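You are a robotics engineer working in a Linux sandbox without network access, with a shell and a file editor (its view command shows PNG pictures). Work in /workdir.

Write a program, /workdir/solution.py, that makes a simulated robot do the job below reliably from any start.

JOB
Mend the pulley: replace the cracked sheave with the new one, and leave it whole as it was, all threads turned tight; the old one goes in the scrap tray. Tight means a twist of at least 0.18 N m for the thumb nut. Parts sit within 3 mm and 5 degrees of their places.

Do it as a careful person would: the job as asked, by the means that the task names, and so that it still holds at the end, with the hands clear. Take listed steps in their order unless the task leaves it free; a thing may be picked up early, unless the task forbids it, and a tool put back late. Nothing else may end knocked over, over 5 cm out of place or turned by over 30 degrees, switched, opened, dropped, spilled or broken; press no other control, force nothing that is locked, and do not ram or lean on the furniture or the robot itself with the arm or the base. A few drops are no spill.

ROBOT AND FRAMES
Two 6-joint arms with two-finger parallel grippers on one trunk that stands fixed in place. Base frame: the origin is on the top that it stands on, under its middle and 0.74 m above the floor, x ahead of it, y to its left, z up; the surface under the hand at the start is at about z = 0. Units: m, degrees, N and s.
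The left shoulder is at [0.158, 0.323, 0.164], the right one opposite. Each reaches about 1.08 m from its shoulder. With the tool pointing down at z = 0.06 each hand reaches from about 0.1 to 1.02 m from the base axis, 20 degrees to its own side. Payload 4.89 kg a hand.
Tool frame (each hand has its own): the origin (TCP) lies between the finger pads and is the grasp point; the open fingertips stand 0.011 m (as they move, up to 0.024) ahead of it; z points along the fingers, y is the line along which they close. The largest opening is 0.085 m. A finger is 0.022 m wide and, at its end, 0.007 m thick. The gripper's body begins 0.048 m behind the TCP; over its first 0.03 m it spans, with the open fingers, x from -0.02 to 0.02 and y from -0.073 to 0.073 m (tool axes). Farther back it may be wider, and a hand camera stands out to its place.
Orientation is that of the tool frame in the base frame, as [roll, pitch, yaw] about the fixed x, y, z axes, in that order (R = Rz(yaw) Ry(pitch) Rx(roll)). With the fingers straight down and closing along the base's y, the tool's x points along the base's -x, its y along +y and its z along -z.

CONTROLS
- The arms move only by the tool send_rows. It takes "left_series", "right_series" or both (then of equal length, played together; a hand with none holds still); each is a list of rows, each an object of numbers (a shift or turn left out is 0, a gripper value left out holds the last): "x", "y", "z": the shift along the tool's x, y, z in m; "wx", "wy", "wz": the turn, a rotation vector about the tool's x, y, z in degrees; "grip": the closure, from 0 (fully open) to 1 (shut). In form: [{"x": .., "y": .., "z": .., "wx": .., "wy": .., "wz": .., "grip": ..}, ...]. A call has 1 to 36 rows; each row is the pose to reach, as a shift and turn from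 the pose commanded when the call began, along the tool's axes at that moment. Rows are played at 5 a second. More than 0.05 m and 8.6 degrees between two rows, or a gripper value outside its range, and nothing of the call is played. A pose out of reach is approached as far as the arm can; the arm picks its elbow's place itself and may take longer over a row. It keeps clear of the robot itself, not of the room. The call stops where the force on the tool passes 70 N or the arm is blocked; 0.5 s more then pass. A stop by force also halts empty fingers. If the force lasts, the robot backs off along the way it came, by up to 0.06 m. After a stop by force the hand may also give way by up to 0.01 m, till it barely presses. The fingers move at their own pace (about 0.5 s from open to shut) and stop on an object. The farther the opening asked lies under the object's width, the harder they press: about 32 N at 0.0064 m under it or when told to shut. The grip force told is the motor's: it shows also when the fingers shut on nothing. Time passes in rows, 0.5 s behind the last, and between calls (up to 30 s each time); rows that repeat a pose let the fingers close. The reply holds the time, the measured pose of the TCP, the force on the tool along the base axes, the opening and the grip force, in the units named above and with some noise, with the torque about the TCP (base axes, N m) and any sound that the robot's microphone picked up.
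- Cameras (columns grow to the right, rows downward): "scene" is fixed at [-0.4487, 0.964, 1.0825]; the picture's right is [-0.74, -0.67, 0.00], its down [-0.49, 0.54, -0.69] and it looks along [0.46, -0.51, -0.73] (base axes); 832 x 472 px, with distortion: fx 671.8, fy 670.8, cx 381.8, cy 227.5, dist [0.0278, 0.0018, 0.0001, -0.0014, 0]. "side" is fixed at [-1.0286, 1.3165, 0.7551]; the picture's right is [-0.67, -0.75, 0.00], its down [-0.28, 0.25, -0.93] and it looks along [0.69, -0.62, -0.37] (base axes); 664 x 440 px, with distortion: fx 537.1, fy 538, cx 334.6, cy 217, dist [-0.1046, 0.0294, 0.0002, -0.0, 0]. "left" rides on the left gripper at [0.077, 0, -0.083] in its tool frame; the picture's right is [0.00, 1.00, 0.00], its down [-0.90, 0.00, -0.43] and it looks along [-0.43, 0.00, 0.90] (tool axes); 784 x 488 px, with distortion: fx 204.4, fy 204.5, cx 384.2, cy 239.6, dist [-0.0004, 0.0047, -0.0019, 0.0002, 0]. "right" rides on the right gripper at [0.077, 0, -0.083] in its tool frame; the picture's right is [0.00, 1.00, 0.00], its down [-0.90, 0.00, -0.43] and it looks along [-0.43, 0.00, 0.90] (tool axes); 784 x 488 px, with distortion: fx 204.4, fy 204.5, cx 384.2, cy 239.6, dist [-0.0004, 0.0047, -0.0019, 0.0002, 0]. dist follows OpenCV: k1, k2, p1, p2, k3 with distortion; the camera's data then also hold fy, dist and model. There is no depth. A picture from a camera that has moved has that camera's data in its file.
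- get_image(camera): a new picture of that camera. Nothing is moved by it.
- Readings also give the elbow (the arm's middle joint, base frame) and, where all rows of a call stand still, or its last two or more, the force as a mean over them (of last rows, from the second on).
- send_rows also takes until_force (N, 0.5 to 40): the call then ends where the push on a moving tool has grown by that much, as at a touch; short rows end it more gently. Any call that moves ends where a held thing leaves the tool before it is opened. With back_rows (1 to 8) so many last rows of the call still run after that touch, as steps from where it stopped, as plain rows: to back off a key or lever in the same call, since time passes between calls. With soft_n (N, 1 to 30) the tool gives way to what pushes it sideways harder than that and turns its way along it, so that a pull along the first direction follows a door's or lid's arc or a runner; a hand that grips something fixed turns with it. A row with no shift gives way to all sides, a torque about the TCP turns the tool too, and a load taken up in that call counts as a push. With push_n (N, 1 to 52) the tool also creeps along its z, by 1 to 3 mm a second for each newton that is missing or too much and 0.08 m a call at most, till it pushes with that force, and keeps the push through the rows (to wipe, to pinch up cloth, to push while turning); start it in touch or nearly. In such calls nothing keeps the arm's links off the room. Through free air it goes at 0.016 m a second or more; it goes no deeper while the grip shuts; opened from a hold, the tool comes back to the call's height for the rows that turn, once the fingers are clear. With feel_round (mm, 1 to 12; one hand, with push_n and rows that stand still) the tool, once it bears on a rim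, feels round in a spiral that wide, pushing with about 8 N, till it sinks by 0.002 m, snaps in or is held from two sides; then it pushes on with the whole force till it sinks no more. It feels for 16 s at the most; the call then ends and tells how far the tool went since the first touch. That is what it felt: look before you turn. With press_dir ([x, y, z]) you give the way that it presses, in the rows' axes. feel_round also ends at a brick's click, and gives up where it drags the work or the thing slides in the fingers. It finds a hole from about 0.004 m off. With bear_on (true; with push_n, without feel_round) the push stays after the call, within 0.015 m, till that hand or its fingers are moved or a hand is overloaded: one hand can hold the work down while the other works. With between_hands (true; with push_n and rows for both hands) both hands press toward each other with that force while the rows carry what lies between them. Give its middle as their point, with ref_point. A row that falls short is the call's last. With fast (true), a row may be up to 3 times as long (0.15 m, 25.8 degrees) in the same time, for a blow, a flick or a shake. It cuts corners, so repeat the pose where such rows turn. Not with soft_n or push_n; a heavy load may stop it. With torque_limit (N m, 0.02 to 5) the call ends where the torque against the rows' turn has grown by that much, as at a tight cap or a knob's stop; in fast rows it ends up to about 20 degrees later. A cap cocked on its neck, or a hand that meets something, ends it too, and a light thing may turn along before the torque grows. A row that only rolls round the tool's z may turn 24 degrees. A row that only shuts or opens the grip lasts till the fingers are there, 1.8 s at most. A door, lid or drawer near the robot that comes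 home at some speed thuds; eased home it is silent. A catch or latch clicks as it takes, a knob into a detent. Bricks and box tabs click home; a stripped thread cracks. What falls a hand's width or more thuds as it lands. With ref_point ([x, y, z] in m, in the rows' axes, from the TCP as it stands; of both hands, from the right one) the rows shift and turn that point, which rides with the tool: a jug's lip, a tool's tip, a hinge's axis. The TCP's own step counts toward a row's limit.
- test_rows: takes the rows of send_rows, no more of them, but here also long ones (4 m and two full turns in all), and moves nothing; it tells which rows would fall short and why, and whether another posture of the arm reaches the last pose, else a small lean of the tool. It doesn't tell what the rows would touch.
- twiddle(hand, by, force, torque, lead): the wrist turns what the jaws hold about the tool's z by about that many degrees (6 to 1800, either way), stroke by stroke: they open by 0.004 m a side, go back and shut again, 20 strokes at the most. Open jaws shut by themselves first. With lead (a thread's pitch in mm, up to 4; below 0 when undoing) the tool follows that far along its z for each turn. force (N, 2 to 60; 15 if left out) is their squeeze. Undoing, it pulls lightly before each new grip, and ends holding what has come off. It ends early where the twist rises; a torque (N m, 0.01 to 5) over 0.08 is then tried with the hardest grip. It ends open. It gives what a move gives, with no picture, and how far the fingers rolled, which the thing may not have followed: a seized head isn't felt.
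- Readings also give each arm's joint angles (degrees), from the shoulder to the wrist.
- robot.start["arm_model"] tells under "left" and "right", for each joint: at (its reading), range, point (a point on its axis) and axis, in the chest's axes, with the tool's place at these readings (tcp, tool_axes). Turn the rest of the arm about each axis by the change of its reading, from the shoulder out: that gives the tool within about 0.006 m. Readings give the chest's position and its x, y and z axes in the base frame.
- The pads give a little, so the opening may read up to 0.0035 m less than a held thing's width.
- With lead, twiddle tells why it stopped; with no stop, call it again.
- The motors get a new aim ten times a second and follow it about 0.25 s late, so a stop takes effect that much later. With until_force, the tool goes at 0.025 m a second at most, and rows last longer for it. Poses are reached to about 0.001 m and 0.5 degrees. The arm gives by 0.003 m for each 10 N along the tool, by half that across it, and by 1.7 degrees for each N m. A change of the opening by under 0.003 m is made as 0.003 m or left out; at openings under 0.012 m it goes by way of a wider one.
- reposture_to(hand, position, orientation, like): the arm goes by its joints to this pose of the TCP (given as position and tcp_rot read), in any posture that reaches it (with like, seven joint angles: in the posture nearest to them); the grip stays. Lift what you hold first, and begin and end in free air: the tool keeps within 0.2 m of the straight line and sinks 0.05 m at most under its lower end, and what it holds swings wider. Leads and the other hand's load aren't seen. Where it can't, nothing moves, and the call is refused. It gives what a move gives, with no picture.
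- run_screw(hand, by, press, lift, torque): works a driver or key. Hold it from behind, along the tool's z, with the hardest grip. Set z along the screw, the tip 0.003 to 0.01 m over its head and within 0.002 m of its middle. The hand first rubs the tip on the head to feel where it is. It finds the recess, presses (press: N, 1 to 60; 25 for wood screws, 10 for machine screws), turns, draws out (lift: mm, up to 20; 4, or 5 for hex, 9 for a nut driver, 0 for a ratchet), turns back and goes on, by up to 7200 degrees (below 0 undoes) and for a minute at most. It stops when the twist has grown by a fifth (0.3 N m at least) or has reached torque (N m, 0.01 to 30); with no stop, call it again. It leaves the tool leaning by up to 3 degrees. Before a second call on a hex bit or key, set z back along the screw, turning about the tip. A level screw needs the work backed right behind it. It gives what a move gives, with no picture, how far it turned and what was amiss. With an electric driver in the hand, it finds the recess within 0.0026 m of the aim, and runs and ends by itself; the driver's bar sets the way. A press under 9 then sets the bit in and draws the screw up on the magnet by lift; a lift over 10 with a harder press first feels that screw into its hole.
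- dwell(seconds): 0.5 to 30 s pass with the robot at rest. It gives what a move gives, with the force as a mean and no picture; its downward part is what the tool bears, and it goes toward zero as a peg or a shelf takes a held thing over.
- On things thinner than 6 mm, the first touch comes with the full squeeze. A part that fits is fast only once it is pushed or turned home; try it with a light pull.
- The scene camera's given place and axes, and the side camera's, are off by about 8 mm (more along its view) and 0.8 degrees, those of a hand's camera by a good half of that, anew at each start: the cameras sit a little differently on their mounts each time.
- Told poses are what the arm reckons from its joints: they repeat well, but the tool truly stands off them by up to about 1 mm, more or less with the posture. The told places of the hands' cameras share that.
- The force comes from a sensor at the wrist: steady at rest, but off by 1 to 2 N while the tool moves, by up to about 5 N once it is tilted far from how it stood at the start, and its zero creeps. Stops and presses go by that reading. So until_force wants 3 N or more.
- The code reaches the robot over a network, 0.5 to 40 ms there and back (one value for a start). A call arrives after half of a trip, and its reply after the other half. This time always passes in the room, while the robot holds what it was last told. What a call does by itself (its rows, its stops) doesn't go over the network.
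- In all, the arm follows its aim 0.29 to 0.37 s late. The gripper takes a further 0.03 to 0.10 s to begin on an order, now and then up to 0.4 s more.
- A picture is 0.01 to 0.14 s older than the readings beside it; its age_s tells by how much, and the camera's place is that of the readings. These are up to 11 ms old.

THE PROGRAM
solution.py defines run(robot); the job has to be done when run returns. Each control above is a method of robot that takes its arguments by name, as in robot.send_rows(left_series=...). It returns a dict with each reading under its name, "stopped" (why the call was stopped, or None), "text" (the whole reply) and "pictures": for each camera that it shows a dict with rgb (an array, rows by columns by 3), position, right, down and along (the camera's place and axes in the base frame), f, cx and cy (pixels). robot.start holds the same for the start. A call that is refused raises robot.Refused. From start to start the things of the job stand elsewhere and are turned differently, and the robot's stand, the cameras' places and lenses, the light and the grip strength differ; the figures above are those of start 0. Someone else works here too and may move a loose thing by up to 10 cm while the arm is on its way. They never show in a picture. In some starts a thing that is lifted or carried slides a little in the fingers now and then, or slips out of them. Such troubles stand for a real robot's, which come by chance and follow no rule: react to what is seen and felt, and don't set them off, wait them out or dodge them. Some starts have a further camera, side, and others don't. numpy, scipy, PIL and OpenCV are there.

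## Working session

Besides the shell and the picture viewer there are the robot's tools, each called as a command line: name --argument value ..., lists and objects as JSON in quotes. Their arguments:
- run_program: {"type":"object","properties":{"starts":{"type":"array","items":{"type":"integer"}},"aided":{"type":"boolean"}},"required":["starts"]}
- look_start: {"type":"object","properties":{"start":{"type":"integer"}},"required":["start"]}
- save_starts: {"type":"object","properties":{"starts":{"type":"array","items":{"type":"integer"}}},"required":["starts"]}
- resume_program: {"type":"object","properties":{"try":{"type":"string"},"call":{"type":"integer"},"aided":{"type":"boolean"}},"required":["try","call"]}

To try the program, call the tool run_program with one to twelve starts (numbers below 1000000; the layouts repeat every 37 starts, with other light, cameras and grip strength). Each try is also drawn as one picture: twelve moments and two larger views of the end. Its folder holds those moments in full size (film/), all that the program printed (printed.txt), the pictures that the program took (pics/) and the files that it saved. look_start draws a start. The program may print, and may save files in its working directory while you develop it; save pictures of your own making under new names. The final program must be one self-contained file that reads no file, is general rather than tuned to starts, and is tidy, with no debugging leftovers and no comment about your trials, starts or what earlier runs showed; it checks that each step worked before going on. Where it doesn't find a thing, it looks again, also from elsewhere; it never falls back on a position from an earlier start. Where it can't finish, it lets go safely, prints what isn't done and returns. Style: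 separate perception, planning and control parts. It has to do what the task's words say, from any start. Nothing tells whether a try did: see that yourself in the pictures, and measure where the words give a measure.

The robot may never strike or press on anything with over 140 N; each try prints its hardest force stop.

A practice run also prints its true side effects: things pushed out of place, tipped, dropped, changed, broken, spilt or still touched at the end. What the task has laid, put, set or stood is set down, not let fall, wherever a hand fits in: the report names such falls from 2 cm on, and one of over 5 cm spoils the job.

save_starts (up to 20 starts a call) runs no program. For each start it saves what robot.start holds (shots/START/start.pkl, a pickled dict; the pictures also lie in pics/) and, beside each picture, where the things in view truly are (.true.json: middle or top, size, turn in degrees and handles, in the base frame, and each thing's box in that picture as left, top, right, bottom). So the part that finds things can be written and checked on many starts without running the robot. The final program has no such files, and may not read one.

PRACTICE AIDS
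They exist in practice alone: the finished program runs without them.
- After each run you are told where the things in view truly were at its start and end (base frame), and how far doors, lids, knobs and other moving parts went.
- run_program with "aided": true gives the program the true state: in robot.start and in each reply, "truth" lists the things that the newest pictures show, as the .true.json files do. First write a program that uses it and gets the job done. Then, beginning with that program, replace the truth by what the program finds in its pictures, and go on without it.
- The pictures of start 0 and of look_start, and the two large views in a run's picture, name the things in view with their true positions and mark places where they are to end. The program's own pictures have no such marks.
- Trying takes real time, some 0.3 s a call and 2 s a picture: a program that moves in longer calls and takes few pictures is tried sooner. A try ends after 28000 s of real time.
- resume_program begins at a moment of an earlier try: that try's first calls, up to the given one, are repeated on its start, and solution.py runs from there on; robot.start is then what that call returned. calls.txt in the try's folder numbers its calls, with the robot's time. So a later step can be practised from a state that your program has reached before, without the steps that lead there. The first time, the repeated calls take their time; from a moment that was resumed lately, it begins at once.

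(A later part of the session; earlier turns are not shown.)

```bash
cd /workdir; cat src/b_vision.py | sed -n 1,330p
```

```text
# ======================================================================================
# Perception
# ======================================================================================

CAMERA_MOUNT = frame((0.077, 0.0, -0.0824),
                     np.array([[0.0, -0.9026, -0.4305], [1.0, 0.0, 0.0], [0.0, -0.4305, 0.9026]]))

# The mix of red, green and blue that is greater in the first stuff than in the second.
WARM, BRIGHT, YELLOW = (1.0, 0.0, -1.0), (0.4, 0.4, 0.4), (-1.3, 1.9, -0.6)
CONTRAST = {
    ("wood", "ground"): WARM, ("wood", "steel"): WARM, ("wood", "hole"): (1.0, 0.3, -0.3),
    ("wood", "olive"): (1.0, 0.0, 0.0),
    ("brass", "ground"): WARM, ("brass", "steel"): WARM, ("brass", "white"): WARM,
    ("brass", "hole"): (0.7, 0.6, -0.3), ("brass", "olive"): (0.6, 0.6, 0.0),
    ("brass", "wood"): YELLOW,
    ("white", "ground"): BRIGHT, ("white", "wood"): (0.0, 0.2, 1.0), ("white", "olive"): BRIGHT,
    ("olive", "ground"): (0.0, 1.6, -1.6),
    ("brass", "knurl"): (0.0, 1.0, -0.3), ("white", "groove"): BRIGHT,
}
STUFFS = ["ground", "hole", "wood", "brass", "steel", "white", "olive", "knurl", "groove", "mirror"]
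# On its rim a nut mirrors what it stands on, and a sheave's faces are in shade: from this cosine of the tilt down.
DIM_FACES = {"brass": 0.6, "white": 0.3, "olive": 0.3}
FLANKS = {"brass": "knurl", "white": "groove", "olive": "groove"}
MIXES = np.zeros((len(STUFFS), len(STUFFS), 3))
for (_more, _less), _mix in CONTRAST.items():
    MIXES[STUFFS.index(_more), STUFFS.index(_less)] = _mix
    MIXES[STUFFS.index(_less), STUFFS.index(_more)] = np.negative(_mix)


def finger_tip(opening):
    """How far the fingertips stand ahead of the TCP at this opening."""
    swing = 0.0375 - (0.085 - opening) / 2
    return 0.0105 + np.sqrt(0.0571 ** 2 - swing ** 2) - 0.043


def box_corners(*spans):
    return np.array(list(itertools.product(*spans)))


def balance_white(rgb):
    """The picture with its colour cast taken out, judged by its greyest parts."""
    image = np.asarray(rgb, np.float32)
    pixels = cv2.resize(image, None, fx=0.125, fy=0.125, interpolation=cv2.INTER_AREA).reshape(-1, 3)
    pixels = pixels[(pixels.min(1) > 35) & (pixels.max(1) < 245)]
    if len(pixels) < 50:
        return image
    hue = np.log(pixels / pixels[:, 1:2])
    cast = np.array([0.06, 0.0, -0.1])
    for width in (0.15, 0.08, 0.05, 0.04):
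        weight = np.exp(-0.5 * ((hue - cast) ** 2).sum(1) / width ** 2) + 1e-9
        cast = weight @ hue / weight.sum()
    return image * np.exp(-cast).astype(np.float32)


class View:
    """A picture and where it was taken from. For a hand's camera that is tool and mount."""

    def __init__(self, picture, tool=None, mount=None, opening=None):
        self.image = balance_white(picture["rgb"])
        self.focal = np.array([picture["f"], picture.get("fy", picture["f"])])
        self.centre = np.array([picture["cx"], picture["cy"]])
        self.dist = list(picture.get("dist", [0.0] * 5))
        axes = np.array([picture[name] for name in ("right", "down", "along")]).T
        self.told = frame(picture["position"], axes)
        self.tool, self.mount = tool, mount
        self.clear = np.ones(self.image.shape[:2], np.uint8)
        if tool is not None:
            self.mask_gripper(opening)

    @property
    def pose(self):
        return self.told if self.tool is None else self.tool @ self.mount.pose

    def project(self, points):
        """Pixels of base-frame points; those outside the lens's field land far off."""
        local = carry(inverse(self.pose), points)
        x, y = np.moveaxis(local[..., :2] / np.maximum(local[..., 2:], 1e-3), -1, 0)
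        r2 = x * x + y * y
        k1, k2, p1, p2, k3 = self.dist
        gain = 1 + r2 * (k1 + r2 * (k2 + r2 * k3))
        bent = np.stack([x * gain + 2 * p1 * x * y + p2 * (r2 + 2 * x * x),
                         y * gain + 2 * p2 * x * y + p1 * (r2 + 2 * y * y)], -1)
        field = 1.3 * ((self.centre / self.focal) ** 2).sum()
        return np.where((r2 < field)[..., None], bent * self.focal + self.centre, -1e4)

    def mask_gripper(self, opening):
        tip, inner = finger_tip(opening), opening / 2
        blocks = [box_corners((-0.022, 0.022), (-0.04, 0.04), (-0.066, -0.054))]
        for side in (-1, 1):
            pad = box_corners((-0.0125, 0.0125), (side * (inner - 0.0005), side * (inner + 0.009)),
                              (tip - 0.04, tip + 0.001))
            knuckle = box_corners((-0.016, 0.016), (side * inner, side * (inner + 0.024)),
                                  (tip - 0.05, tip - 0.03))
            root = box_corners((-0.021, 0.021), (side * 0.005, side * 0.075), (-0.066, -0.056))
            blocks += [np.vstack([pad, knuckle]), np.vstack([knuckle, root])]
        for block in blocks:
            local = carry(inverse(self.mount.pose), block)
            pixels = local[:, :2] / np.maximum(local[:, 2:], 0.005) * self.focal + self.centre
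            cv2.fillConvexPoly(self.clear, cv2.convexHull(np.int32(np.round(pixels))), 0)
        self.clear = cv2.erode(self.clear, np.ones((5, 5), np.uint8))

    def sample(self, pixels, image=None):
        return cv2.remap(self.image if image is None else image, np.float32(pixels), None,
                         cv2.INTER_LINEAR, borderMode=cv2.BORDER_CONSTANT)

    def shows(self, pixels):
        return self.sample(pixels, self.clear * np.uint8(255)) == 255


# ---- Fitting bodies to the edges in pictures -----------------------------------------

def outline(x, half, radius, step):
    """Points round a stadium in its plane, and the outward normals there."""
    angles = (np.arange(n := max(16, 2 * int(np.pi * radius / step))) + 0.5) * 2 * np.pi / n + np.pi / 2
    normals = np.stack([np.cos(angles), np.sin(angles), 0 * angles], 1)
    points = radius * normals + np.outer(x + half * np.sign(normals[:, 0]), (1, 0, 0))
    if half:
        along = np.linspace(x - half, x + half, int(2 * half / step))
        for side in (-1, 1):
            points = np.vstack([points, np.outer(along, (1, 0, 0)) + (0, side * radius, 0)])
            normals = np.vstack([normals, np.tile((0, side, 0), (len(along), 1))])
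    return points, normals


def entry_depth(solid, eye, rays):
    """How far along each ray the solid begins, in its own frame; inf where it is missed."""
    rays = np.where(np.abs(rays) < 1e-9, 1e-9, rays)

    def slab(axis, low, high):
        a, b = (low - eye[axis]) / rays[:, axis], (high - eye[axis]) / rays[:, axis]
        return np.minimum(a, b), np.maximum(a, b)

    spans = []
    for x in {solid.x - solid.half, solid.x + solid.half}:
        start = eye[:2] - (x, 0)
        a, b = (rays[:, :2] ** 2).sum(1), rays[:, :2] @ start
        square = b * b - a * (start @ start - solid.radius ** 2)
        root = np.sqrt(np.maximum(square, 0))
        spans.append((np.where(square > 0, (-b - root) / a, np.inf), (-b + root) / a))
    if solid.half:
        (x0, x1), (y0, y1) = slab(0, solid.x - solid.half, solid.x + solid.half), slab(1, -solid.radius, solid.radius)
        spans.append((np.maximum(x0, y0), np.minimum(x1, y1)))
    z0, z1 = slab(2, solid.bottom, solid.top)
    depths = [np.where(np.maximum(a, z0) < np.minimum(b, z1), np.maximum(a, z0), np.inf) for a, b in spans]
    return np.min(depths, 0)


def first_hit(bodies, eye, targets):
    """The stuff that is seen toward each target, and its depth (1 is at the target)."""
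    depth, stuff = np.full(len(targets), np.inf), np.zeros(len(targets), int)
    for body in bodies:
        back = inverse(body.pose)
        own_eye = carry(back, eye)
        rays = carry(back, targets) - own_eye
        for solid in body.solids:
            entry = entry_depth(solid, own_eye, rays)
            hit = (entry < depth) & (entry > 0)
            depth[hit], stuff[hit] = entry[hit], STUFFS.index(solid.stuff)
            spot = own_eye + rays * np.where(hit, entry, 0)[:, None]
            on_face = hit & ((spot[:, 2] > solid.top - 1e-5) | (spot[:, 2] < solid.bottom + 1e-5))
            if abs(back[2, 2]) < DIM_FACES.get(solid.stuff, 0):
                stuff[on_face] = STUFFS.index("wood" if body.pose[2, 3] > CHEEK_TOP else "ground")
            elif solid.stuff in FLANKS:
                stuff[hit & ~on_face] = STUFFS.index(FLANKS[solid.stuff])
            for x, radius, inside in solid.marks:
                stuff[on_face & (np.hypot(spot[:, 0] - x, spot[:, 1]) < radius)] = STUFFS.index(inside)
    return stuff, depth


def intrudes(body, others, sunk=0.0):
    """Whether a body reaches well into any of the others, or would if it sank by so much."""
    solid = body.solids[0]
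    rim, _ = outline(solid.x, solid.half, solid.radius - 0.005, 0.006)
    points = carry(body.pose, np.vstack([rim, rim * 0.6]) + (solid.bottom + solid.top) / 2 * UP) - sunk * UP
    for other in others:
        x, y, z = carry(inverse(other.pose), points).T
        for solid in other.solids:
            aside = np.hypot(np.maximum(np.abs(x - solid.x) - solid.half, 0), y)
            if solid.radius > 0.01 and np.any((aside < solid.radius) & (z > solid.bottom) & (z < solid.top)):
                return True
    return False


def is_double(view, body, others):
    """Whether a body is one of the others over again, only taken to be a little nearer or farther."""
    solid, eye = body.solids[0], view.pose[:3, 3]
    middle = carry(body.pose, solid.top / 2 * UP)
    sight = (middle - eye) / np.linalg.norm(middle - eye)
    offsets = [carry(other.pose, solid.top / 2 * UP) - middle for other in others if other.solids[0].radius == solid.radius]
    return any(abs(offset @ sight) < 0.03 and np.linalg.norm(np.cross(offset, sight)) < 0.005 for offset in offsets)


def contour(body, eye, step):
    """Points of a body's silhouettes and marks in its frame, with tangents and normals."""
    eye = carry(inverse(body.pose), eye)
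    pieces = []
    for solid in body.solids:
        points, normals = outline(solid.x, solid.half, solid.radius, step)
        facing = ((eye - points) * normals).sum(1) > 0
        for z, side in ((solid.top, 1), (solid.bottom, -1)):
            in_sight = side * (eye[2] - z) > 0
            seen = facing | in_sight
            pieces.append((points[seen] + z * UP, np.cross(UP, normals[seen]), normals[seen] + side * UP))
            for x, radius, _ in solid.marks * bool(in_sight):
                ring, outward = outline(x, 0, radius, step)
                pieces.append((ring + z * UP, np.cross(UP, outward), outward))
        toward = eye[:2] - (solid.x, 0)
        if not solid.half and np.hypot(*toward) > 3 * solid.radius:
            heights = np.arange(solid.bottom + step, solid.top - step / 2, step)
            for side in (-1, 1):
                angle = np.arctan2(*toward[::-1]) + side * np.arccos(solid.radius / np.hypot(*toward))
                normal = np.array([np.cos(angle), np.sin(angle), 0])
                points = (solid.x, 0, 0) + solid.radius * normal + np.outer(heights, UP)
                pieces.append((points, np.tile(UP, (len(points), 1)), np.tile(normal, (len(points), 1))))
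    return [np.vstack(column) for column in zip(*pieces)]


Edges = namedtuple("Edges", "view body points normals pixels weights")


def match_edges(view, body, scene, reach):
    """Find the body's visible edges in the picture, up to `reach` pixels from where they are due."""
    eye, pose = view.pose[:3, 3], body.pose
    pixel_size = np.linalg.norm(eye - pose[:3, 3]) / view.focal[0]
    own, tangents, outward = contour(body, eye, 2.0 * pixel_size)
    points, tangents, outward = carry(pose, own), tangents @ pose[:3, :3].T, outward @ pose[:3, :3].T
    sight = points - eye
    across = np.cross(sight, tangents)
    across *= (np.sign((across * outward).sum(1)) / (np.linalg.norm(across, axis=1) + 1e-12))[:, None]
    across *= np.linalg.norm(sight, axis=1)[:, None] / view.focal[0]
    probes = np.vstack([points + k * across for k in (-1.2, -0.2, 0.2, 1.2)])
    stuff, depth = (a.reshape(4, -1) for a in first_hit(scene, eye, probes))
    mixes = MIXES[stuff[1], stuff[2]]
    due = view.project(points)
    along = view.project(points + 1e-4 * tangents) - due
    along /= np.linalg.norm(along, axis=1)[:, None] + 1e-12
    normals = along[:, ::-1] * (1, -1)
    normals *= np.sign((normals * (view.project(points + across) - due)).sum(1))[:, None]
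    keep = ((stuff[0] == stuff[1]) & (stuff[2] == stuff[3]) & mixes.any(1)
            & (depth[1:3].min(0) > 0.985) & (depth[1] < 1.05))
    keep &= view.shows(due[:, None] + normals[:, None] * np.array([[-2.0], [2.0]])).all(1)
    own, due, along, normals, mixes = (a[keep] for a in (own, due, along, normals, mixes))
    if not len(own):
        return Edges(view, body, own, normals, due, np.zeros(0))

    steps = np.arange(-reach - 1.5, reach + 1.6, 0.5)
    line = due[:, None] + normals[:, None] * steps[:, None]
    colours = sum(view.sample(line + k * along[:, None]) for k in (-0.8, 0, 0.8)) / 3
    profile = cv2.GaussianBlur(np.einsum("nkc,nc->nk", colours, mixes), (5, 1), 1.0, sigmaY=0.01)
    fall = (profile[:, :-4] - profile[:, 4:]) / 2
    steps = steps[2:-2]
    peak = (fall[:, 1:-1] >= fall[:, :-2]) & (fall[:, 1:-1] > fall[:, 2:])
    best = np.argmax(peak * fall[:, 1:-1] * np.exp(-0.5 * (steps[1:-1] / reach) ** 2), 1) + 1
    rows = np.arange(len(own))
    before, here, after = (fall[rows, best + k] for k in (-1, 0, 1))
    found = steps[best] + np.clip(0.25 * (before - after) / np.minimum(before - 2 * here + after, -1e-6), -0.5, 0.5)
    weights = peak[rows, best - 1] * np.clip((here - 2.5) / 8, 0, 1)
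    return Edges(view, body, own, normals, due + normals * found[:, None], weights)


def misfit(edges):
    """How far each edge lies outside its model, in pixels."""
    due = edges.view.project(carry(edges.body.pose, edges.points))
    return ((edges.pixels - due) * edges.normals).sum(1)


def refine(matches, free, spread):
    """One robust Gauss-Newton step on the offsets of the free bodies."""
    column = {body: slice(6 * i, 6 * i + 6) for i, body in enumerate(free)}
    prior = np.concatenate([body.play for body in free]) ** -2
    hessian, gradient = np.diag(prior), -prior * np.concatenate([body.offset for body in free])
    for edges in matches:
        view, points = edges.view, carry(edges.body.pose, edges.points)
        due, errors = view.project(points), misfit(edges)
        slope = np.stack([((view.project(points + 1e-5 * axis) - due) * edges.normals).sum(1) / 1e-5
                          for axis in np.eye(3)], 1)
        jacobian = np.zeros((len(points), len(prior)))
        for body, sign in [(b, 1) for b in edges.body.chain()] + [(view.mount, -1)]:
            if body in column:
                pose = view.pose if body is view.mount else body.pose
                moment = np.cross(points - pose[:3, 3], slope)
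                jacobian[:, column[body]] = sign * np.hstack([slope @ pose[:3, :3], moment @ pose[:3, :3]])
        weights = edges.weights / (1 + (errors / spread) ** 2) ** 2
        hessian += jacobian.T @ (jacobian * weights[:, None])
        gradient += jacobian.T @ (weights * errors)
    step = np.linalg.solve(hessian, gradient)
    for body, where in column.items():
        body.offset = body.offset + step[where]


def fit(views, scene, free, reaches=(5, 3, 2, 1.5)):
    """Move the free bodies till the scene's edges lie on those of the pictures.

    Leaves in each body how many edge points were in sight and the share of them found.
    """
    moving = [body for body in scene if any(link in free for link in body.chain())]
    for reach in reaches:
        matches = [match_edges(view, body, scene, reach) for view in views for body in moving]
        for spread in (reach, reach / 2, reach / 2):
            refine(matches, free, spread)
    for body in moving:
        found = np.concatenate([(np.abs(misfit(e)) < 0.9) & (e.weights > 0.1) for e in matches if e.body is body])
        body.seen, body.support = len(found), found.sum() / max(len(found), 1)
    return matches


def exposure(view, body, part):
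    """The length of the edges of a fitted part that were in sight, over the length of its rim."""
    step = 2.0 * np.linalg.norm(view.pose[:3, 3] - body.pose[:3, 3]) / view.focal[0]
    return body.seen * step / (np.pi * part.width + 4 * PLATE_HALF * part.is_plate)


def shows_hub(view, body, part):
    """Whether a fallen nut that is fitted the right way up shows the wide end of its bore, that in its hub."""
    if part.shape != "nut" or not part.fallen or tilt_of(body.pose) > 60:
        return False
    x, y = np.mgrid[-25:26, -25:26] * 0.0004
    shade = view.sample(view.project(carry(body.pose, np.dstack([x, y, 0 * x + NUT_TOP])))) @ (1, 1, 0)
    core = np.hypot(x, y) < 0.0055
    middling = (np.median(shade[~core & (np.hypot(x, y) < 0.01)]) + np.percentile(shade[core], 10)) / 2
    bore = 0.0055 * np.sqrt(np.mean(shade[core] < middling))
    return bore > (0.0032 if tilt_of(part.pose) > 135 else 0.0035)


# ---- Seeking things anywhere in a picture --------------------------------------------

# A shade of the picture is greater at the inner points than at the outer ones.
Probe = namedtuple("Probe", "shade inner outer")
```

```bash
cd /workdir; cat src/b_vision.py | sed -n 330,640p
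```

```text
Probe = namedtuple("Probe", "shade inner outer")
Sighting = namedtuple("Sighting", "score x y yaw")


def shades(view):
    """Measures of each pixel, scaled so that a clear edge is a step of one or more."""
    red, green, blue = np.moveaxis(cv2.GaussianBlur(view.image, (0, 0), 0.7), 2, 0)
    total, light = red + green + blue + 40, np.log(green + blue + 20) / 0.22
    return {"warm": np.clip(np.minimum(red - blue, 3.5 * (green - blue)) / total, 0, 0.3) / 0.13,
            "red": np.clip((red + blue - 2 * green) / total, 0, 0.4) / 0.2,
            "yellow": np.clip((2 * green - red - blue) / total, 0, 0.05) / 0.035,
            "light": light, "dark": -light}


def rings(shade, inner, outer, z, half=0.0):
    """A probe between two stadium outlines (circles, if half is 0) at a height."""
    points, normals = outline(0, half, 0.02, 0.009)
    core = points - 0.02 * normals + z * UP
    return Probe(shade, core + inner * normals, core + outer * normals)


def border(shade, corners, gap, sides=range(4)):
    """A probe across the sides of a flat four-sided figure."""
    corners = np.array(corners, float)
    inner, outer = [], []
    for i in sides:
        a, b, c = (corners[(i + k) % 4] for k in range(3))
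        inward = gap * (c - b) / np.linalg.norm(c - b)
        points = np.linspace(a, b, 14)[1:-1]
        inner.append(points + inward)
        outer.append(points - inward)
    return Probe(shade, np.vstack(inner), np.vstack(outer))


def oblong(half, z):
    return [(sx * half[0], sy * half[1], z) for sx, sy in ((-1, -1), (-1, 1), (1, 1), (1, -1))]


def probes_for(shape, z):
    """The probes for a part whose underside is at height z."""
    top = z + SHAPES[shape][0].top
    if shape in PLATES:
        probe = rings("warm", PLATE_RADIUS - 0.004, PLATE_RADIUS + 0.004, top, PLATE_HALF)
        off_sheave = np.abs(probe.inner[:, 0]) > 0.015
        return [Probe("warm", probe.inner[off_sheave], probe.outer[off_sheave])]
    if shape == "nut":
        brass = "warm" if z < CHEEK_TOP else "yellow"
        return [rings(brass, 0.009, 0.018, top), rings(brass, 0.009, 0.022, top), rings("light", 0.008, 0, top)]
    if shape == "sheave":
        return [rings("warm", 0.008, 0.015, top), rings("warm", 0.008, 0.021, top),
                rings("light", 0.021, 0.031, top), rings("light", 0.016, 0.002, top)]
    return [rings("light", 0.008, 0.015, top), rings("yellow", 0.014, 0.036, top), rings("yellow", 0.021, 0.032, top)]


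def on_edge(part, tilt, height):
    """The pose of a part that stands so steeply on its edge at this height, and its probes."""
    pose, top = part.resting(part.upset((1, 0, 0), tilt), height), height + part.width - 0.003
    if part.shape == "nut":
        return pose, [rings("warm" if height < CHEEK_TOP else "yellow", 0.003, 0.019, top)]
    if tilt == 90:
        ridge = np.linspace(-1, 1, 7) * (PLATE_HALF if part.is_plate else 0.012)
        inner, outer = (np.array([(x, y, top) for x in ridge for y in (-aside, aside)]) for aside in (0.003, 0.013))
        return pose, [Probe({"sheave": "light", "cracked sheave": "yellow"}.get(part.shape, "warm"), inner, outer)]
    posed = [(probe.shade, carry(pose, probe.inner), carry(pose, probe.outer)) for probe in probes_for(part.shape, 0)]
    for _, *both in posed:
        for points in both:
            points[:, 2] = np.round(points[:, 2] / 0.005) * 0.005
    return pose, [Probe(*probe) for probe in posed]


MAT_PROBES = [border("dark", oblong(MAT_HALF, MAT_TOP), 0.006)]
EDGE_PROBES = [border("warm", [(-0.3, 0, 0), (0.3, 0, 0), (0.3, -1, 0), (-0.3, -1, 0)], 0.01, [0])]
TRAY_PROBES = [border("red", oblong(TRAY_HALF, TRAY_TOP), 0.005)]
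LEAFLET_FACE = [(LEAFLET_LEAN, -LEAFLET_HALF, LEAFLET_TOP), (0, -LEAFLET_HALF, 0),
                (0, LEAFLET_HALF, 0), (LEAFLET_LEAN, LEAFLET_HALF, LEAFLET_TOP)]
LEAFLET_PROBES = [border("light", LEAFLET_FACE, 0.006, [1]), border("light", LEAFLET_FACE, 0.006, [0, 2])]


def seek(views, probes, centre, span, yaws=(0,), cell=0.002, count=4):
    """The places within `span` of `centre` where the probes answer best, best first."""
    reach = int(max(np.hypot(*p.outer[:, :2].T).max() for p in probes) / cell) + 8
    size = 2 * int(span / cell) + 1
    line = (np.arange(size + 2 * reach) - reach - size // 2) * cell
    plane = np.stack(np.meshgrid(centre[0] + line, centre[1] + line, [0.0], indexing="ij"), -1)[:, :, 0]
    scores = np.zeros((len(yaws), size, size), np.float32)
    for view in views:
        images, levels = shades(view), {}

        def window(shade, point):
            key = (shade, round(point[2], 3))
            if key not in levels:
                pixels = view.project(plane + key[1] * UP)
                levels[key] = np.where(view.shows(pixels), view.sample(pixels, images[shade]), np.nan)
            i, j = np.round(point[:2] / cell).astype(int) + reach
            return levels[key][i:i + size, j:j + size]

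        for k, yaw in enumerate(yaws):
            spin = turn("z", yaw).T
            for probe in probes:
                for inner, outer in zip(probe.inner @ spin, probe.outer @ spin):
                    step = window(probe.shade, inner) - window(probe.shade, outer)
                    step = np.where(step == step, np.clip(step, -1, 1), 0)
                    scores[k] += step / (len(views) * len(probes) * len(probe.inner))
    # A saturated answer is a plateau; smoothing puts the peak in its middle.
    scores = np.array([cv2.GaussianBlur(score, (0, 0), 0.8) for score in scores])
    best, which, found = scores.max(0), scores.argmax(0), []
    for _ in range(count):
        i, j = np.unravel_index(best.argmax(), best.shape)
        found.append(Sighting(float(best[i, j]), *plane[i + reach, j + reach, :2], yaws[which[i, j]]))
        cv2.circle(best, (int(j), int(i)), int(0.02 / cell), -1, -1)
    return found


# ---- Reading the things' poses from pictures -----------------------------------------

FIXED = (1e-6,) * 6
ON_PINS = (0.0006, 0.0006, 0.0002, 0.05, 0.05, 0.6)
ON_THREAD = (0.0002, 0.0002, 0.0005, 0.05, 0.05, 0.05)
ON_TABLE = (0.02, 0.02, 0.001, 0.2, 0.2, 10)
ON_RIM = (0.02, 0.001, 0.02, 0.2, 15, 0.2)
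ANY_HEIGHT = (0.02, 0.02, 0.012, 0.5, 0.5, 10)
ANYHOW = (0.02, 0.02, 0.02, 15, 15, 10)


class Perception:
    """Finds the things in views, and notes on the bench where they are."""

    def __init__(self, bench):
        self.bench = bench

    def stack(self, pose, play=ON_TABLE):
        """The pulley as it now is: its shell, and a body for each part in it."""
        shell = Body("shell", pose, play)
        bodies = {"shell": shell}
        for part in self.bench.at("pulley"):
            seat = shifted(part.seat, part.raised * UP)
            bodies[part] = Body(part.shape, seat, ON_THREAD if part.shape == "nut" else ON_PINS, shell)
        return bodies

    def backdrop(self, without=None):
        """Bodies for what may hide a thing or lie behind it."""
        bodies = [Body(part.shape, part.pose, FIXED) for part in self.bench.at("loose") if part is not without]
        if self.bench.pulley is not None and without != "pulley":
            bodies += self.stack(self.bench.pulley).values()
        return bodies

    def taken(self, sighting, without):
        """Whether something else is known to lie at that place."""
        others = [part.pose for part in self.bench.at("loose", "tray") if part is not without]
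        if without != "pulley" and self.bench.pulley is not None:
            others += [self.bench.pulley @ part.seat for part in self.bench.at("pulley")] + [self.bench.pulley]
        return any(apart(pose, flat(sighting.x, sighting.y, 0)) < 0.015 for pose in others)

    def room(self, views):
        """Find the mat, the leaflet and the walls ahead and to the right."""
        mat = seek(views, MAT_PROBES, (0.25, 0.1), 0.24, np.arange(-12, 13, 2), 0.004, 1)[0]
        if mat.score < 0.3:
            return False
        beyond = (mat.x + MAT_HALF[0] + 0.165, mat.y)
        leaflet = seek(views, LEAFLET_PROBES, beyond, 0.15, np.arange(-14, 15, 2), 0.005, 1)[0]
        if leaflet.score < 0.2:
            return False
        edge = seek(views, EDGE_PROBES, (mat.x + 0.1, mat.y - EDGE_RIGHT), 0.06, cell=0.004, count=1)[0]
        self.bench.walls = mat.x + WALL_AHEAD, (edge.y if edge.score > 0.3 else mat.y - EDGE_RIGHT) - WALL_BEYOND
        self.bench.mat = flat(mat.x, mat.y, 0, mat.yaw)
        self.bench.leaflet = flat(leaflet.x, leaflet.y, 0, leaflet.yaw)
        return True

    def tray(self, view, centre, span):
        tray = seek([view], TRAY_PROBES, centre, span, np.arange(0, 180, 5), 0.003, 1)[0]
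        if tray.score > 0.45:
            self.bench.tray = flat(tray.x, tray.y, 0, tray.yaw)
        return tray.score > 0.45

    def pulley(self, view, centre, span, play=ON_TABLE, also=()):
        """Find the pulley; gives its bodies and their edges, or None. `also` is fitted with it."""
        bench = self.bench
        level = bench.plate_levels()[-1]
        known = 90.0 if bench.pulley is None else yaw_of(bench.pulley)
        guesses = [] if bench.pulley is None else [Sighting(1.0, *bench.pulley[:2, 3], known)]
        sightings = seek([view], probes_for("shell", MAT_TOP + level), centre, span, known + np.arange(-90, 90, 5))
        for sighting in [s for s in sightings if s.score > 0.3 and not self.taken(s, "pulley")] + guesses:
            foot = bench.ground((sighting.x, sighting.y))
            bodies = self.stack(flat(sighting.x, sighting.y, foot, sighting.yaw), play)
            free = [*bodies.values(), *also]
            edges = fit([view], free + self.backdrop("pulley"), free, (7, 4, 2.5, 1.5))
            top = max((b for b in bodies.values() if b.shape in PLATES), key=lambda b: b.pose[2, 3])
            if top.support > 0.6 and top.seen > 25 and abs(bodies["shell"].offset[2]) < 0.003 + play[2]:
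                self.note_pulley(bodies)
                return bodies, edges
        return None

    def note_pulley(self, bodies):
        pose = bodies["shell"].pose
        self.bench.pulley = flat(*pose[:3, 3], yaw_of(pose))
        for part in self.bench.at("pulley"):
            part.pose = flat(*bodies[part].pose[:3, 3], yaw_of(bodies[part].pose))

    def sightings(self, view, part, centre, span, height=MAT_TOP):
        """Likely places of a part that lies at this height."""
        known = 90.0 if part.pose is None else yaw_of(part.pose)
        yaws = known + np.arange(-90, 90, 5) if part.is_plate else (known,)
        found = seek([view], probes_for(part.shape, height), centre, span, yaws, count=6)
        return [s for s in found if s.score > 0.35 and (height > MAT_TOP or not self.taken(s, part))]

    def part(self, view, part, centre, span, play=ON_TABLE):
        """Find a part that lies flat on the table; gives its body and edges, or None."""
        for sighting in self.sightings(view, part, centre, span):
            foot = self.bench.ground((sighting.x, sighting.y))
            body = Body(part.shape, flat(sighting.x, sighting.y, foot, sighting.yaw), play)
            edges = fit([view], [body] + self.backdrop(part), [body], (6, 4, 2.5, 1.5))
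            if (body.support > 0.55 and exposure(view, body, part) > 0.45 and abs(body.offset[2]) < 0.004 + play[2]
                    and not shows_hub(view, body, part)):
                part.pose, part.askew = flat(*body.pose[:3, 3], yaw_of(body.pose)), False
                return {part: body}, edges
        return None

    def guesses(self, view, part, centre, span):
        """Poses from which to fit a part that may lie anyhow, each with its play."""
        ground, nut = self.bench.ground, part.shape == "nut"
        leans = [np.eye(4), *(part.upset(axis, degrees) for axis in np.eye(3)[:2] for degrees in (-22, 22))]
        inverted = part.upset((1, 0, 0), 180)
        for height in (MAT_TOP, 0.015, 0.037, CHEEK_TOP):
            for _, x, y, yaw in self.sightings(view, part, centre, span, height)[:2]:
                if nut and height in (MAT_TOP, CHEEK_TOP):
                    yield flat(x, y, ground((x, y)) + height - MAT_TOP) @ inverted, ON_TABLE
                yield from ((flat(x, y, height, yaw) @ lean, ANYHOW) for lean in leans)
                if nut and height in (MAT_TOP, CHEEK_TOP):
                    yield from ((flat(x, y, height + 0.004) @ inverted @ lean @ lean, ANYHOW) for lean in leans[1:])
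        steep = [(90, MAT_TOP, ON_RIM), (90, CHEEK_TOP, ON_RIM) if nut else (62, MAT_TOP, ANYHOW)]
        steep += [(ON_SPACERS, MAT_TOP, ANYHOW)] * (part.shape == "middle plate")
        steep += [(90, MAT_TOP + PLATE_TOP, ANYHOW)] * (part.shape == "cracked sheave")
        for tilt, height, play in steep:
            pose, probes = on_edge(part, tilt, height)
            for sighting in seek([view], probes, centre, span, (0,) if nut else range(0, 360, 5), count=5):
                score, x, y, found_yaw = sighting
                if score > 0.25 and (height > MAT_TOP or not self.taken(sighting, part)):
                    for yaw in range(0, 360, 30) if nut else (found_yaw,):
                        yield flat(x, y, ground((x, y)) - MAT_TOP, yaw) @ pose, play

    def part_anyhow(self, view, part, centre, span):
        """Find a part that may also lean on other things, lie on them or be upset; True if it is found."""
        ground, others, last = self.bench.ground, self.backdrop(part), part.pose
        guesses = [(last, ANYHOW)] if part.askew else []
        found = self.part(view, part, centre, span)
        if found and found[0][part].support > 0.78 and not part.fallen:
            return True

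        def fitted(guess, play):
            """The worth of the best pose near a guess, and that pose. Lying steadily counts in its favour."""
            body = Body(part.shape, guess, play)
            fit([view], [body] + others, [body], (10, 7, 5, 3, 2, 1.5))
            if part.shape == "middle plate" and body.support > 0.4:
                other_way_up = Body(part.shape, body.pose @ frame(PLATE_TOP * UP, turn("x", 180)), play)
                fit([view], [other_way_up] + others, [other_way_up], (1.5,))
                body = max(body, other_way_up, key=lambda body: body.support)
            afloat = part.heights(body.pose)[0] - ground(body.pose[:2, 3])
            propped = afloat < 0.003 or intrudes(body, others, 0.014)
            exposed = exposure(view, body, part)
            if (not -0.006 < afloat < (0.08 if propped else 0.012) or intrudes(body, others) or is_double(view, body, others)
                    or exposed < 0.45 or play is ON_RIM and body.support < 0.69 or shows_hub(view, body, part)):
                return 0.0, None
            return body.support * min(exposed / 0.7, 1) + (0.15 * propped if play is ANYHOW else 0.3), body.pose

        level = found and not intrudes(found[0][part], others, 0.004)
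        fits = itertools.starmap(fitted, [*guesses, *self.guesses(view, part, centre, span)])
        _, pose = max((found[0][part].support + 0.25 if level else 0.76, None), *fits, (0.0, None), key=lambda fit: fit[0])
        if pose is not None:
            foot = ground(pose[:2, 3])
            part.askew = bool(tilt_of(pose) > 5 or pose[2, 3] > foot + 0.004)
            part.pose = part.turned_like(pose, last) if part.askew else flat(*pose[:2, 3], foot, yaw_of(pose))
        return bool(found) or pose is not None

    def is_discoloured(self, view, sheave):
        """Whether a sheave's face has the cracked one's dull yellow instead of white."""
        ring, _ = outline(0, 0, 0.018, 0.003)
        pixels = view.project(carry(sheave.pose, ring + SHEAVE_TOP * UP))[None]
        colours = view.sample(pixels)[view.shows(pixels)]
        return len(colours) > 10 and np.median(colours[:, 2] / (colours[:, 1] + 1)) < 0.7

    def in_hand(self, view, part, grip):
        """A body for the held part, which may have slid or swung between the pads."""
        slide = 0.001 if part.shape == "nut" else 0.003
        body = Body(part.shape, grip, (0.003, 0.0004, slide, 0.3, 4, 0.5), Body("tool", view.tool, FIXED))
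        fit([view], [body] + self.backdrop(), [body], (6, 4, 2.5, 1.5))
        return body

    def calibrate(self, findings):
        """Fit a hand camera's mount to several views of one thing; False if they disagree.

        Each finding is a view with the bodies and edges that were found in it.
        """
        views, bodies = [view for view, _, _ in findings], findings[0][1]
        same = {body: bodies[key] for _, own, _ in findings for key, body in own.items()}
        edges = [e._replace(body=same[e.body]) for _, _, own in findings for e in own]
        mount = views[0].mount
        before, free = mount.offset, [*bodies.values(), mount]
        for body in bodies.values():
            body.play[2] = min(body.play[2], 0.0007)
        for spread in (50, 50, 10, 4, 2):
            refine(edges, free, spread)
        edges = fit(views, list(bodies.values()), free, (2.5, 1.5))
        shares = [np.mean(np.concatenate([np.abs(misfit(e)) < 0.9 for e in edges if e.view is view])) for view in views]
        agreed = min(shares) > 0.6 and np.all(np.abs(mount.offset) < 3.5 * mount.play)
        if not agreed:
            mount.offset = before
        return agreed
```

```bash
cd /workdir; cat /tmp/lg.py; ls runs | tail -12; cat dev/hook.py; cat dev/exp.py
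```

```text
import pickle,sys,cv2,numpy as np
sys.path.insert(0,'/tmp')
from sol import *
np.set_printoptions(precision=4,suppress=True,linewidth=200)
def load(run): return pickle.load(open(f'/workdir/runs/{run}/log.pkl','rb'))
def pic(L,i):
    c,p=next(iter(L[i][1]['pictures'].items())); return c,{**p,'rgb':cv2.imdecode(p['rgb'],1)}
def view(L,i,mount=(0,)*6):
    c,p=pic(L,i); r=L[i][1]
    if c in('scene','side'): return View(p)
    m=Body("camera", CAMERA_MOUNT, (0.004, 0.004, 0.004, 0.5, 0.5, 0.5)); m.offset=np.array(mount)/[1e3,1e3,1e3,57.3,57.3,57.3]
    j=i
    while c+'_position' not in L[j][1]: j-=1
    r=L[j][1]
    return View(p,frame(r[c+'_position'],Rotation.from_euler('xyz',r[c+'_tcp_rot'],degrees=True).as_matrix()),m,r[c+'_opening'])
def truth(L,i):
    t=L[i][1]['truth']; return t['things'] if isinstance(t,dict) else t
def save(img,name): cv2.imwrite(f'/tmp/v/{name}.png',np.uint8(np.clip(img,0,255))[...,::-1])
032_start37
032_start7
033_start1
033_start12
033_start14
033_start20
033_start23
033_start26
033_start3
033_start31
033_start37
033_start7


# ---- dev tracing (not in the final file) ----
import pickle, sys, traceback, inspect, time
_T = open("trace.txt", "w"); _LOG = []; _TRUTH = [[]]; _N = [0]
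np.set_printoptions(precision=4, suppress=True, linewidth=220)
def _tr(*a): print(*a, file=_T, flush=True)
def _where():
    names = [f.function for f in inspect.stack(0) if f.function not in ("_where", "_call", "call", "send", "play", "retry", "_w", "run", "_run", "<module>", "advance", "bring", "<genexpr>")]
    return "<".join(names[:4])
class _Robot:
    def __init__(s, r): s.r, s.start, s.Refused = r, r.start, r.Refused; _LOG.append(("start", r.start))
    def __getattr__(s, name):
        def call(**k):
            rep = getattr(s.r, name)(**k); _N[0] += 1
            keep = dict(rep)
            if rep.get("pictures"):
                keep["pictures"] = {c: {**p, "rgb": cv2.imencode(".png", np.asarray(p["rgb"]))[1]} for c, p in rep["pictures"].items()}
            _LOG.append((name, keep))
            if "truth" in rep and name == "get_image":
                t = rep["truth"]; _TRUTH[0] = t["things"] if isinstance(t, dict) else t
            if name == "send_rows":
                h = "left" if "left_series" in k else "right"
                snd = [l for l in rep["text"].split("\n") if "sound" in l or "hear" in l or "short" in l]
                _tr(_N[0], h[0], _where(), len(k[h + "_series"]), "t%.0f" % rep["time_s"], rep[h + "_position"], "q7", rep[h + "_joint angles"][6], "F", rep.get(h + "_mean force", rep[h + "_contact_force"]), "Tz", rep[h + "_ft_torque"][2], "op", rep[h + "_opening"], "STOP " + rep["stopped"][:90] if rep["stopped"] else "", snd or "")
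            else: _tr(_N[0], "PIC", k.get("camera"), _where())
            return rep
        return call
_TN = {"shell": "pulley shell", "cheek": "outer cheek", "nut": "thumb nut"}
def _err(b):
    p = b.pose @ frame((0.0205, 0, 0)) if b.shape == "shell" else b.pose
    c = [t for t in _TRUTH[0] if t["name"] == _TN.get(b.shape, b.shape)]
    s = "%s %.2f/%d" % (b.shape[:5], b.support, b.seen)
    if not c: return s
    t = min(c, key=lambda t: np.linalg.norm(np.array(t["centre"]) - p[:3, 3]))
    e = (p[:3, 3] - (t["centre"][0], t["centre"][1], t["foot_top_z"][0] if b.shape != "shell" else t["centre"][2] - .0345)) * 1000
    return s + " e(%.1f %.1f %.1f" % tuple(e) + (" %.1f" % wrap(yaw_of(p) - t["yaw"] - 180) if b.shape in PLATES else "") + (" tilt%d" % t["tilt"] if t["tilt"] else "") + ")"
def _wrap(name):
    f = getattr(Perception, name)
    def _w(self, *a, **k):
        r = f(self, *a, **k)
        if name in ("pulley", "part"): _tr("   ", name, r and [np.round([*b.pose[:3, 3], yaw_of(b.pose)], 4) for b in r[0].values()][0], r and "; ".join(_err(b) for b in r[0].values()))
        elif name == "part_anyhow":
            p = a[1]; c = [t for t in _TRUTH[0] if t["name"] == _TN.get(p.shape, p.shape)]
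            m = carry(p.pose, (0, 0, p.height / 2)); t = min(c, key=lambda t: np.linalg.norm(np.array(t["centre"]) - m)) if c else None
            if not r or p.askew or (t and t["tilt"]): _tr("    ANYHOW", p.name, r, p.askew, np.round(m, 3), "tilt %.0f" % tilt_of(p.pose), "| true", [(t["centre"], t["tilt"]) for t in (c if not r else [t]) if t])
        elif name == "in_hand": _tr("    in_hand", _err(r), np.round(r.offset * [1e3, 1e3, 1e3, 57.3, 57.3, 57.3], 1))
        elif name == "calibrate": _tr("    calibrate", r, np.round(a[0][0][0].mount.offset * [1e3, 1e3, 1e3, 57.3, 57.3, 57.3], 2))
        elif name == "sightings" and len(a) < 5: _tr("    sightings", a[1].name, [tuple(round(float(x), 3) for x in s) for s in r[:3]])
        elif name == "room": _tr("    room", r, *[np.round([*p[:2, 3], yaw_of(p)], 3) for p in (self.bench.mat, self.bench.leaflet) if p is not None])
        elif name == "tray": _tr("    tray", r, r and np.round([*self.bench.tray[:2, 3], yaw_of(self.bench.tray)], 3))
        return r
    setattr(Perception, name, _w)
for _n in ("part_anyhow", "pulley", "part", "in_hand", "calibrate", "sightings", "room", "tray"): _wrap(_n)
_print, _run = print, run
def print(*a, **k):
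    if "file" not in k: _print("##", *a, file=_T, flush=True)
    _print(*a, **k)
def run(robot):
    try: _run(_Robot(robot))
    except Exception: _print(traceback.format_exc()[-900:]); _tr(traceback.format_exc())
    finally: pickle.dump(_LOG, open("log.pkl", "wb"))


# ---- dev experiment: drop nuts and recover them ----
import random as _random
_R = _random.Random(int(abs(time.time()) * 1000) % 100000)
def _true(part):
    c = [t for t in _TRUTH[0] if t["name"] == _TN.get(part.shape, part.shape)]
    return min(c, key=lambda t: np.linalg.norm(np.array(t["centre"][:2]) - part.pose[:2, 3])) if c else {}
def _throw(job, part):
    hand, b = job.right, job.bench
    job.take(part)
    for _ in range(3000):
        r = _R.uniform(.002, .012) if _R.random() < .35 else _R.uniform(.012, .05)
        pose = at_height(b.pulley @ part.seat @ flat(0, 0, 0, _R.uniform(0, 360)) @ flat(r, 0, 0, _R.uniform(0, 360)), _R.uniform(.086, .097))
        st = hand.arm.stances(pose @ inverse(hand.arm.grip))
        if job.planner.clearance(hand.arm, st, hand.arm.gripper(wide_for(part)))[0] > NEAR and job.planner.route(hand.arm, st[0], hand.arm.gripper()) is not None: break
    else: _print("no throw"); return
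    job.travel(hand, st[0])
    hand.send(np.zeros((1, 6)), 0.038)
def _exp(robot):
    job = Job(robot); b = job.bench
    _take, _shove, log = job.take, job.shove, []
    def take(part):
        _take(part); log.append("T%d/%d" % (tilt_of(part.pose), _true(part).get("tilt", -1)))
    def shove(part):
        log.append("S%d/%d" % (tilt_of(part.pose), _true(part).get("tilt", -1))); _shove(part)
    job.take, job.shove = take, shove
    def trial(part):
        try:
            job.retry(_throw, job, part, tries=1)
        except Trouble: pass
        log.clear(); n = _N[0]; _MIS.clear()
        try:
            job.bring(part, "loose"); ok = "ok"
            job.retry(job.reach_for, part)
            if part.askew: ok = "LATE"; job.bring(part, "loose")
        except Trouble as t: ok = "FAIL " + str(t)
        t = _true(part)
        _print(n, _N[0] - n, *log, "".join(_MIS), ok, "" if t.get("tilt") == 0 else "TILT %s" % t.get("tilt"))
        return ok[:4] != "FAIL"
    job.survey()
    all(trial(nut) for nut in b.nuts for _ in range(3))
    job.leave()
_run = _exp; _MIS = []
_p0 = print
def print(*a, **k):
    _print("##", *a, file=_T, flush=True) if "file" not in k else _print(*a, **k)
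    if "file" not in k:
        _MIS.append(next((c for w, c in (("slipped", "s"), ("met some", "b"), ("isn't where", "w"), ("didn't shut", "e"), ("free way", "n"), ("to stand", "d")) if w in a[0]), "?"))
```

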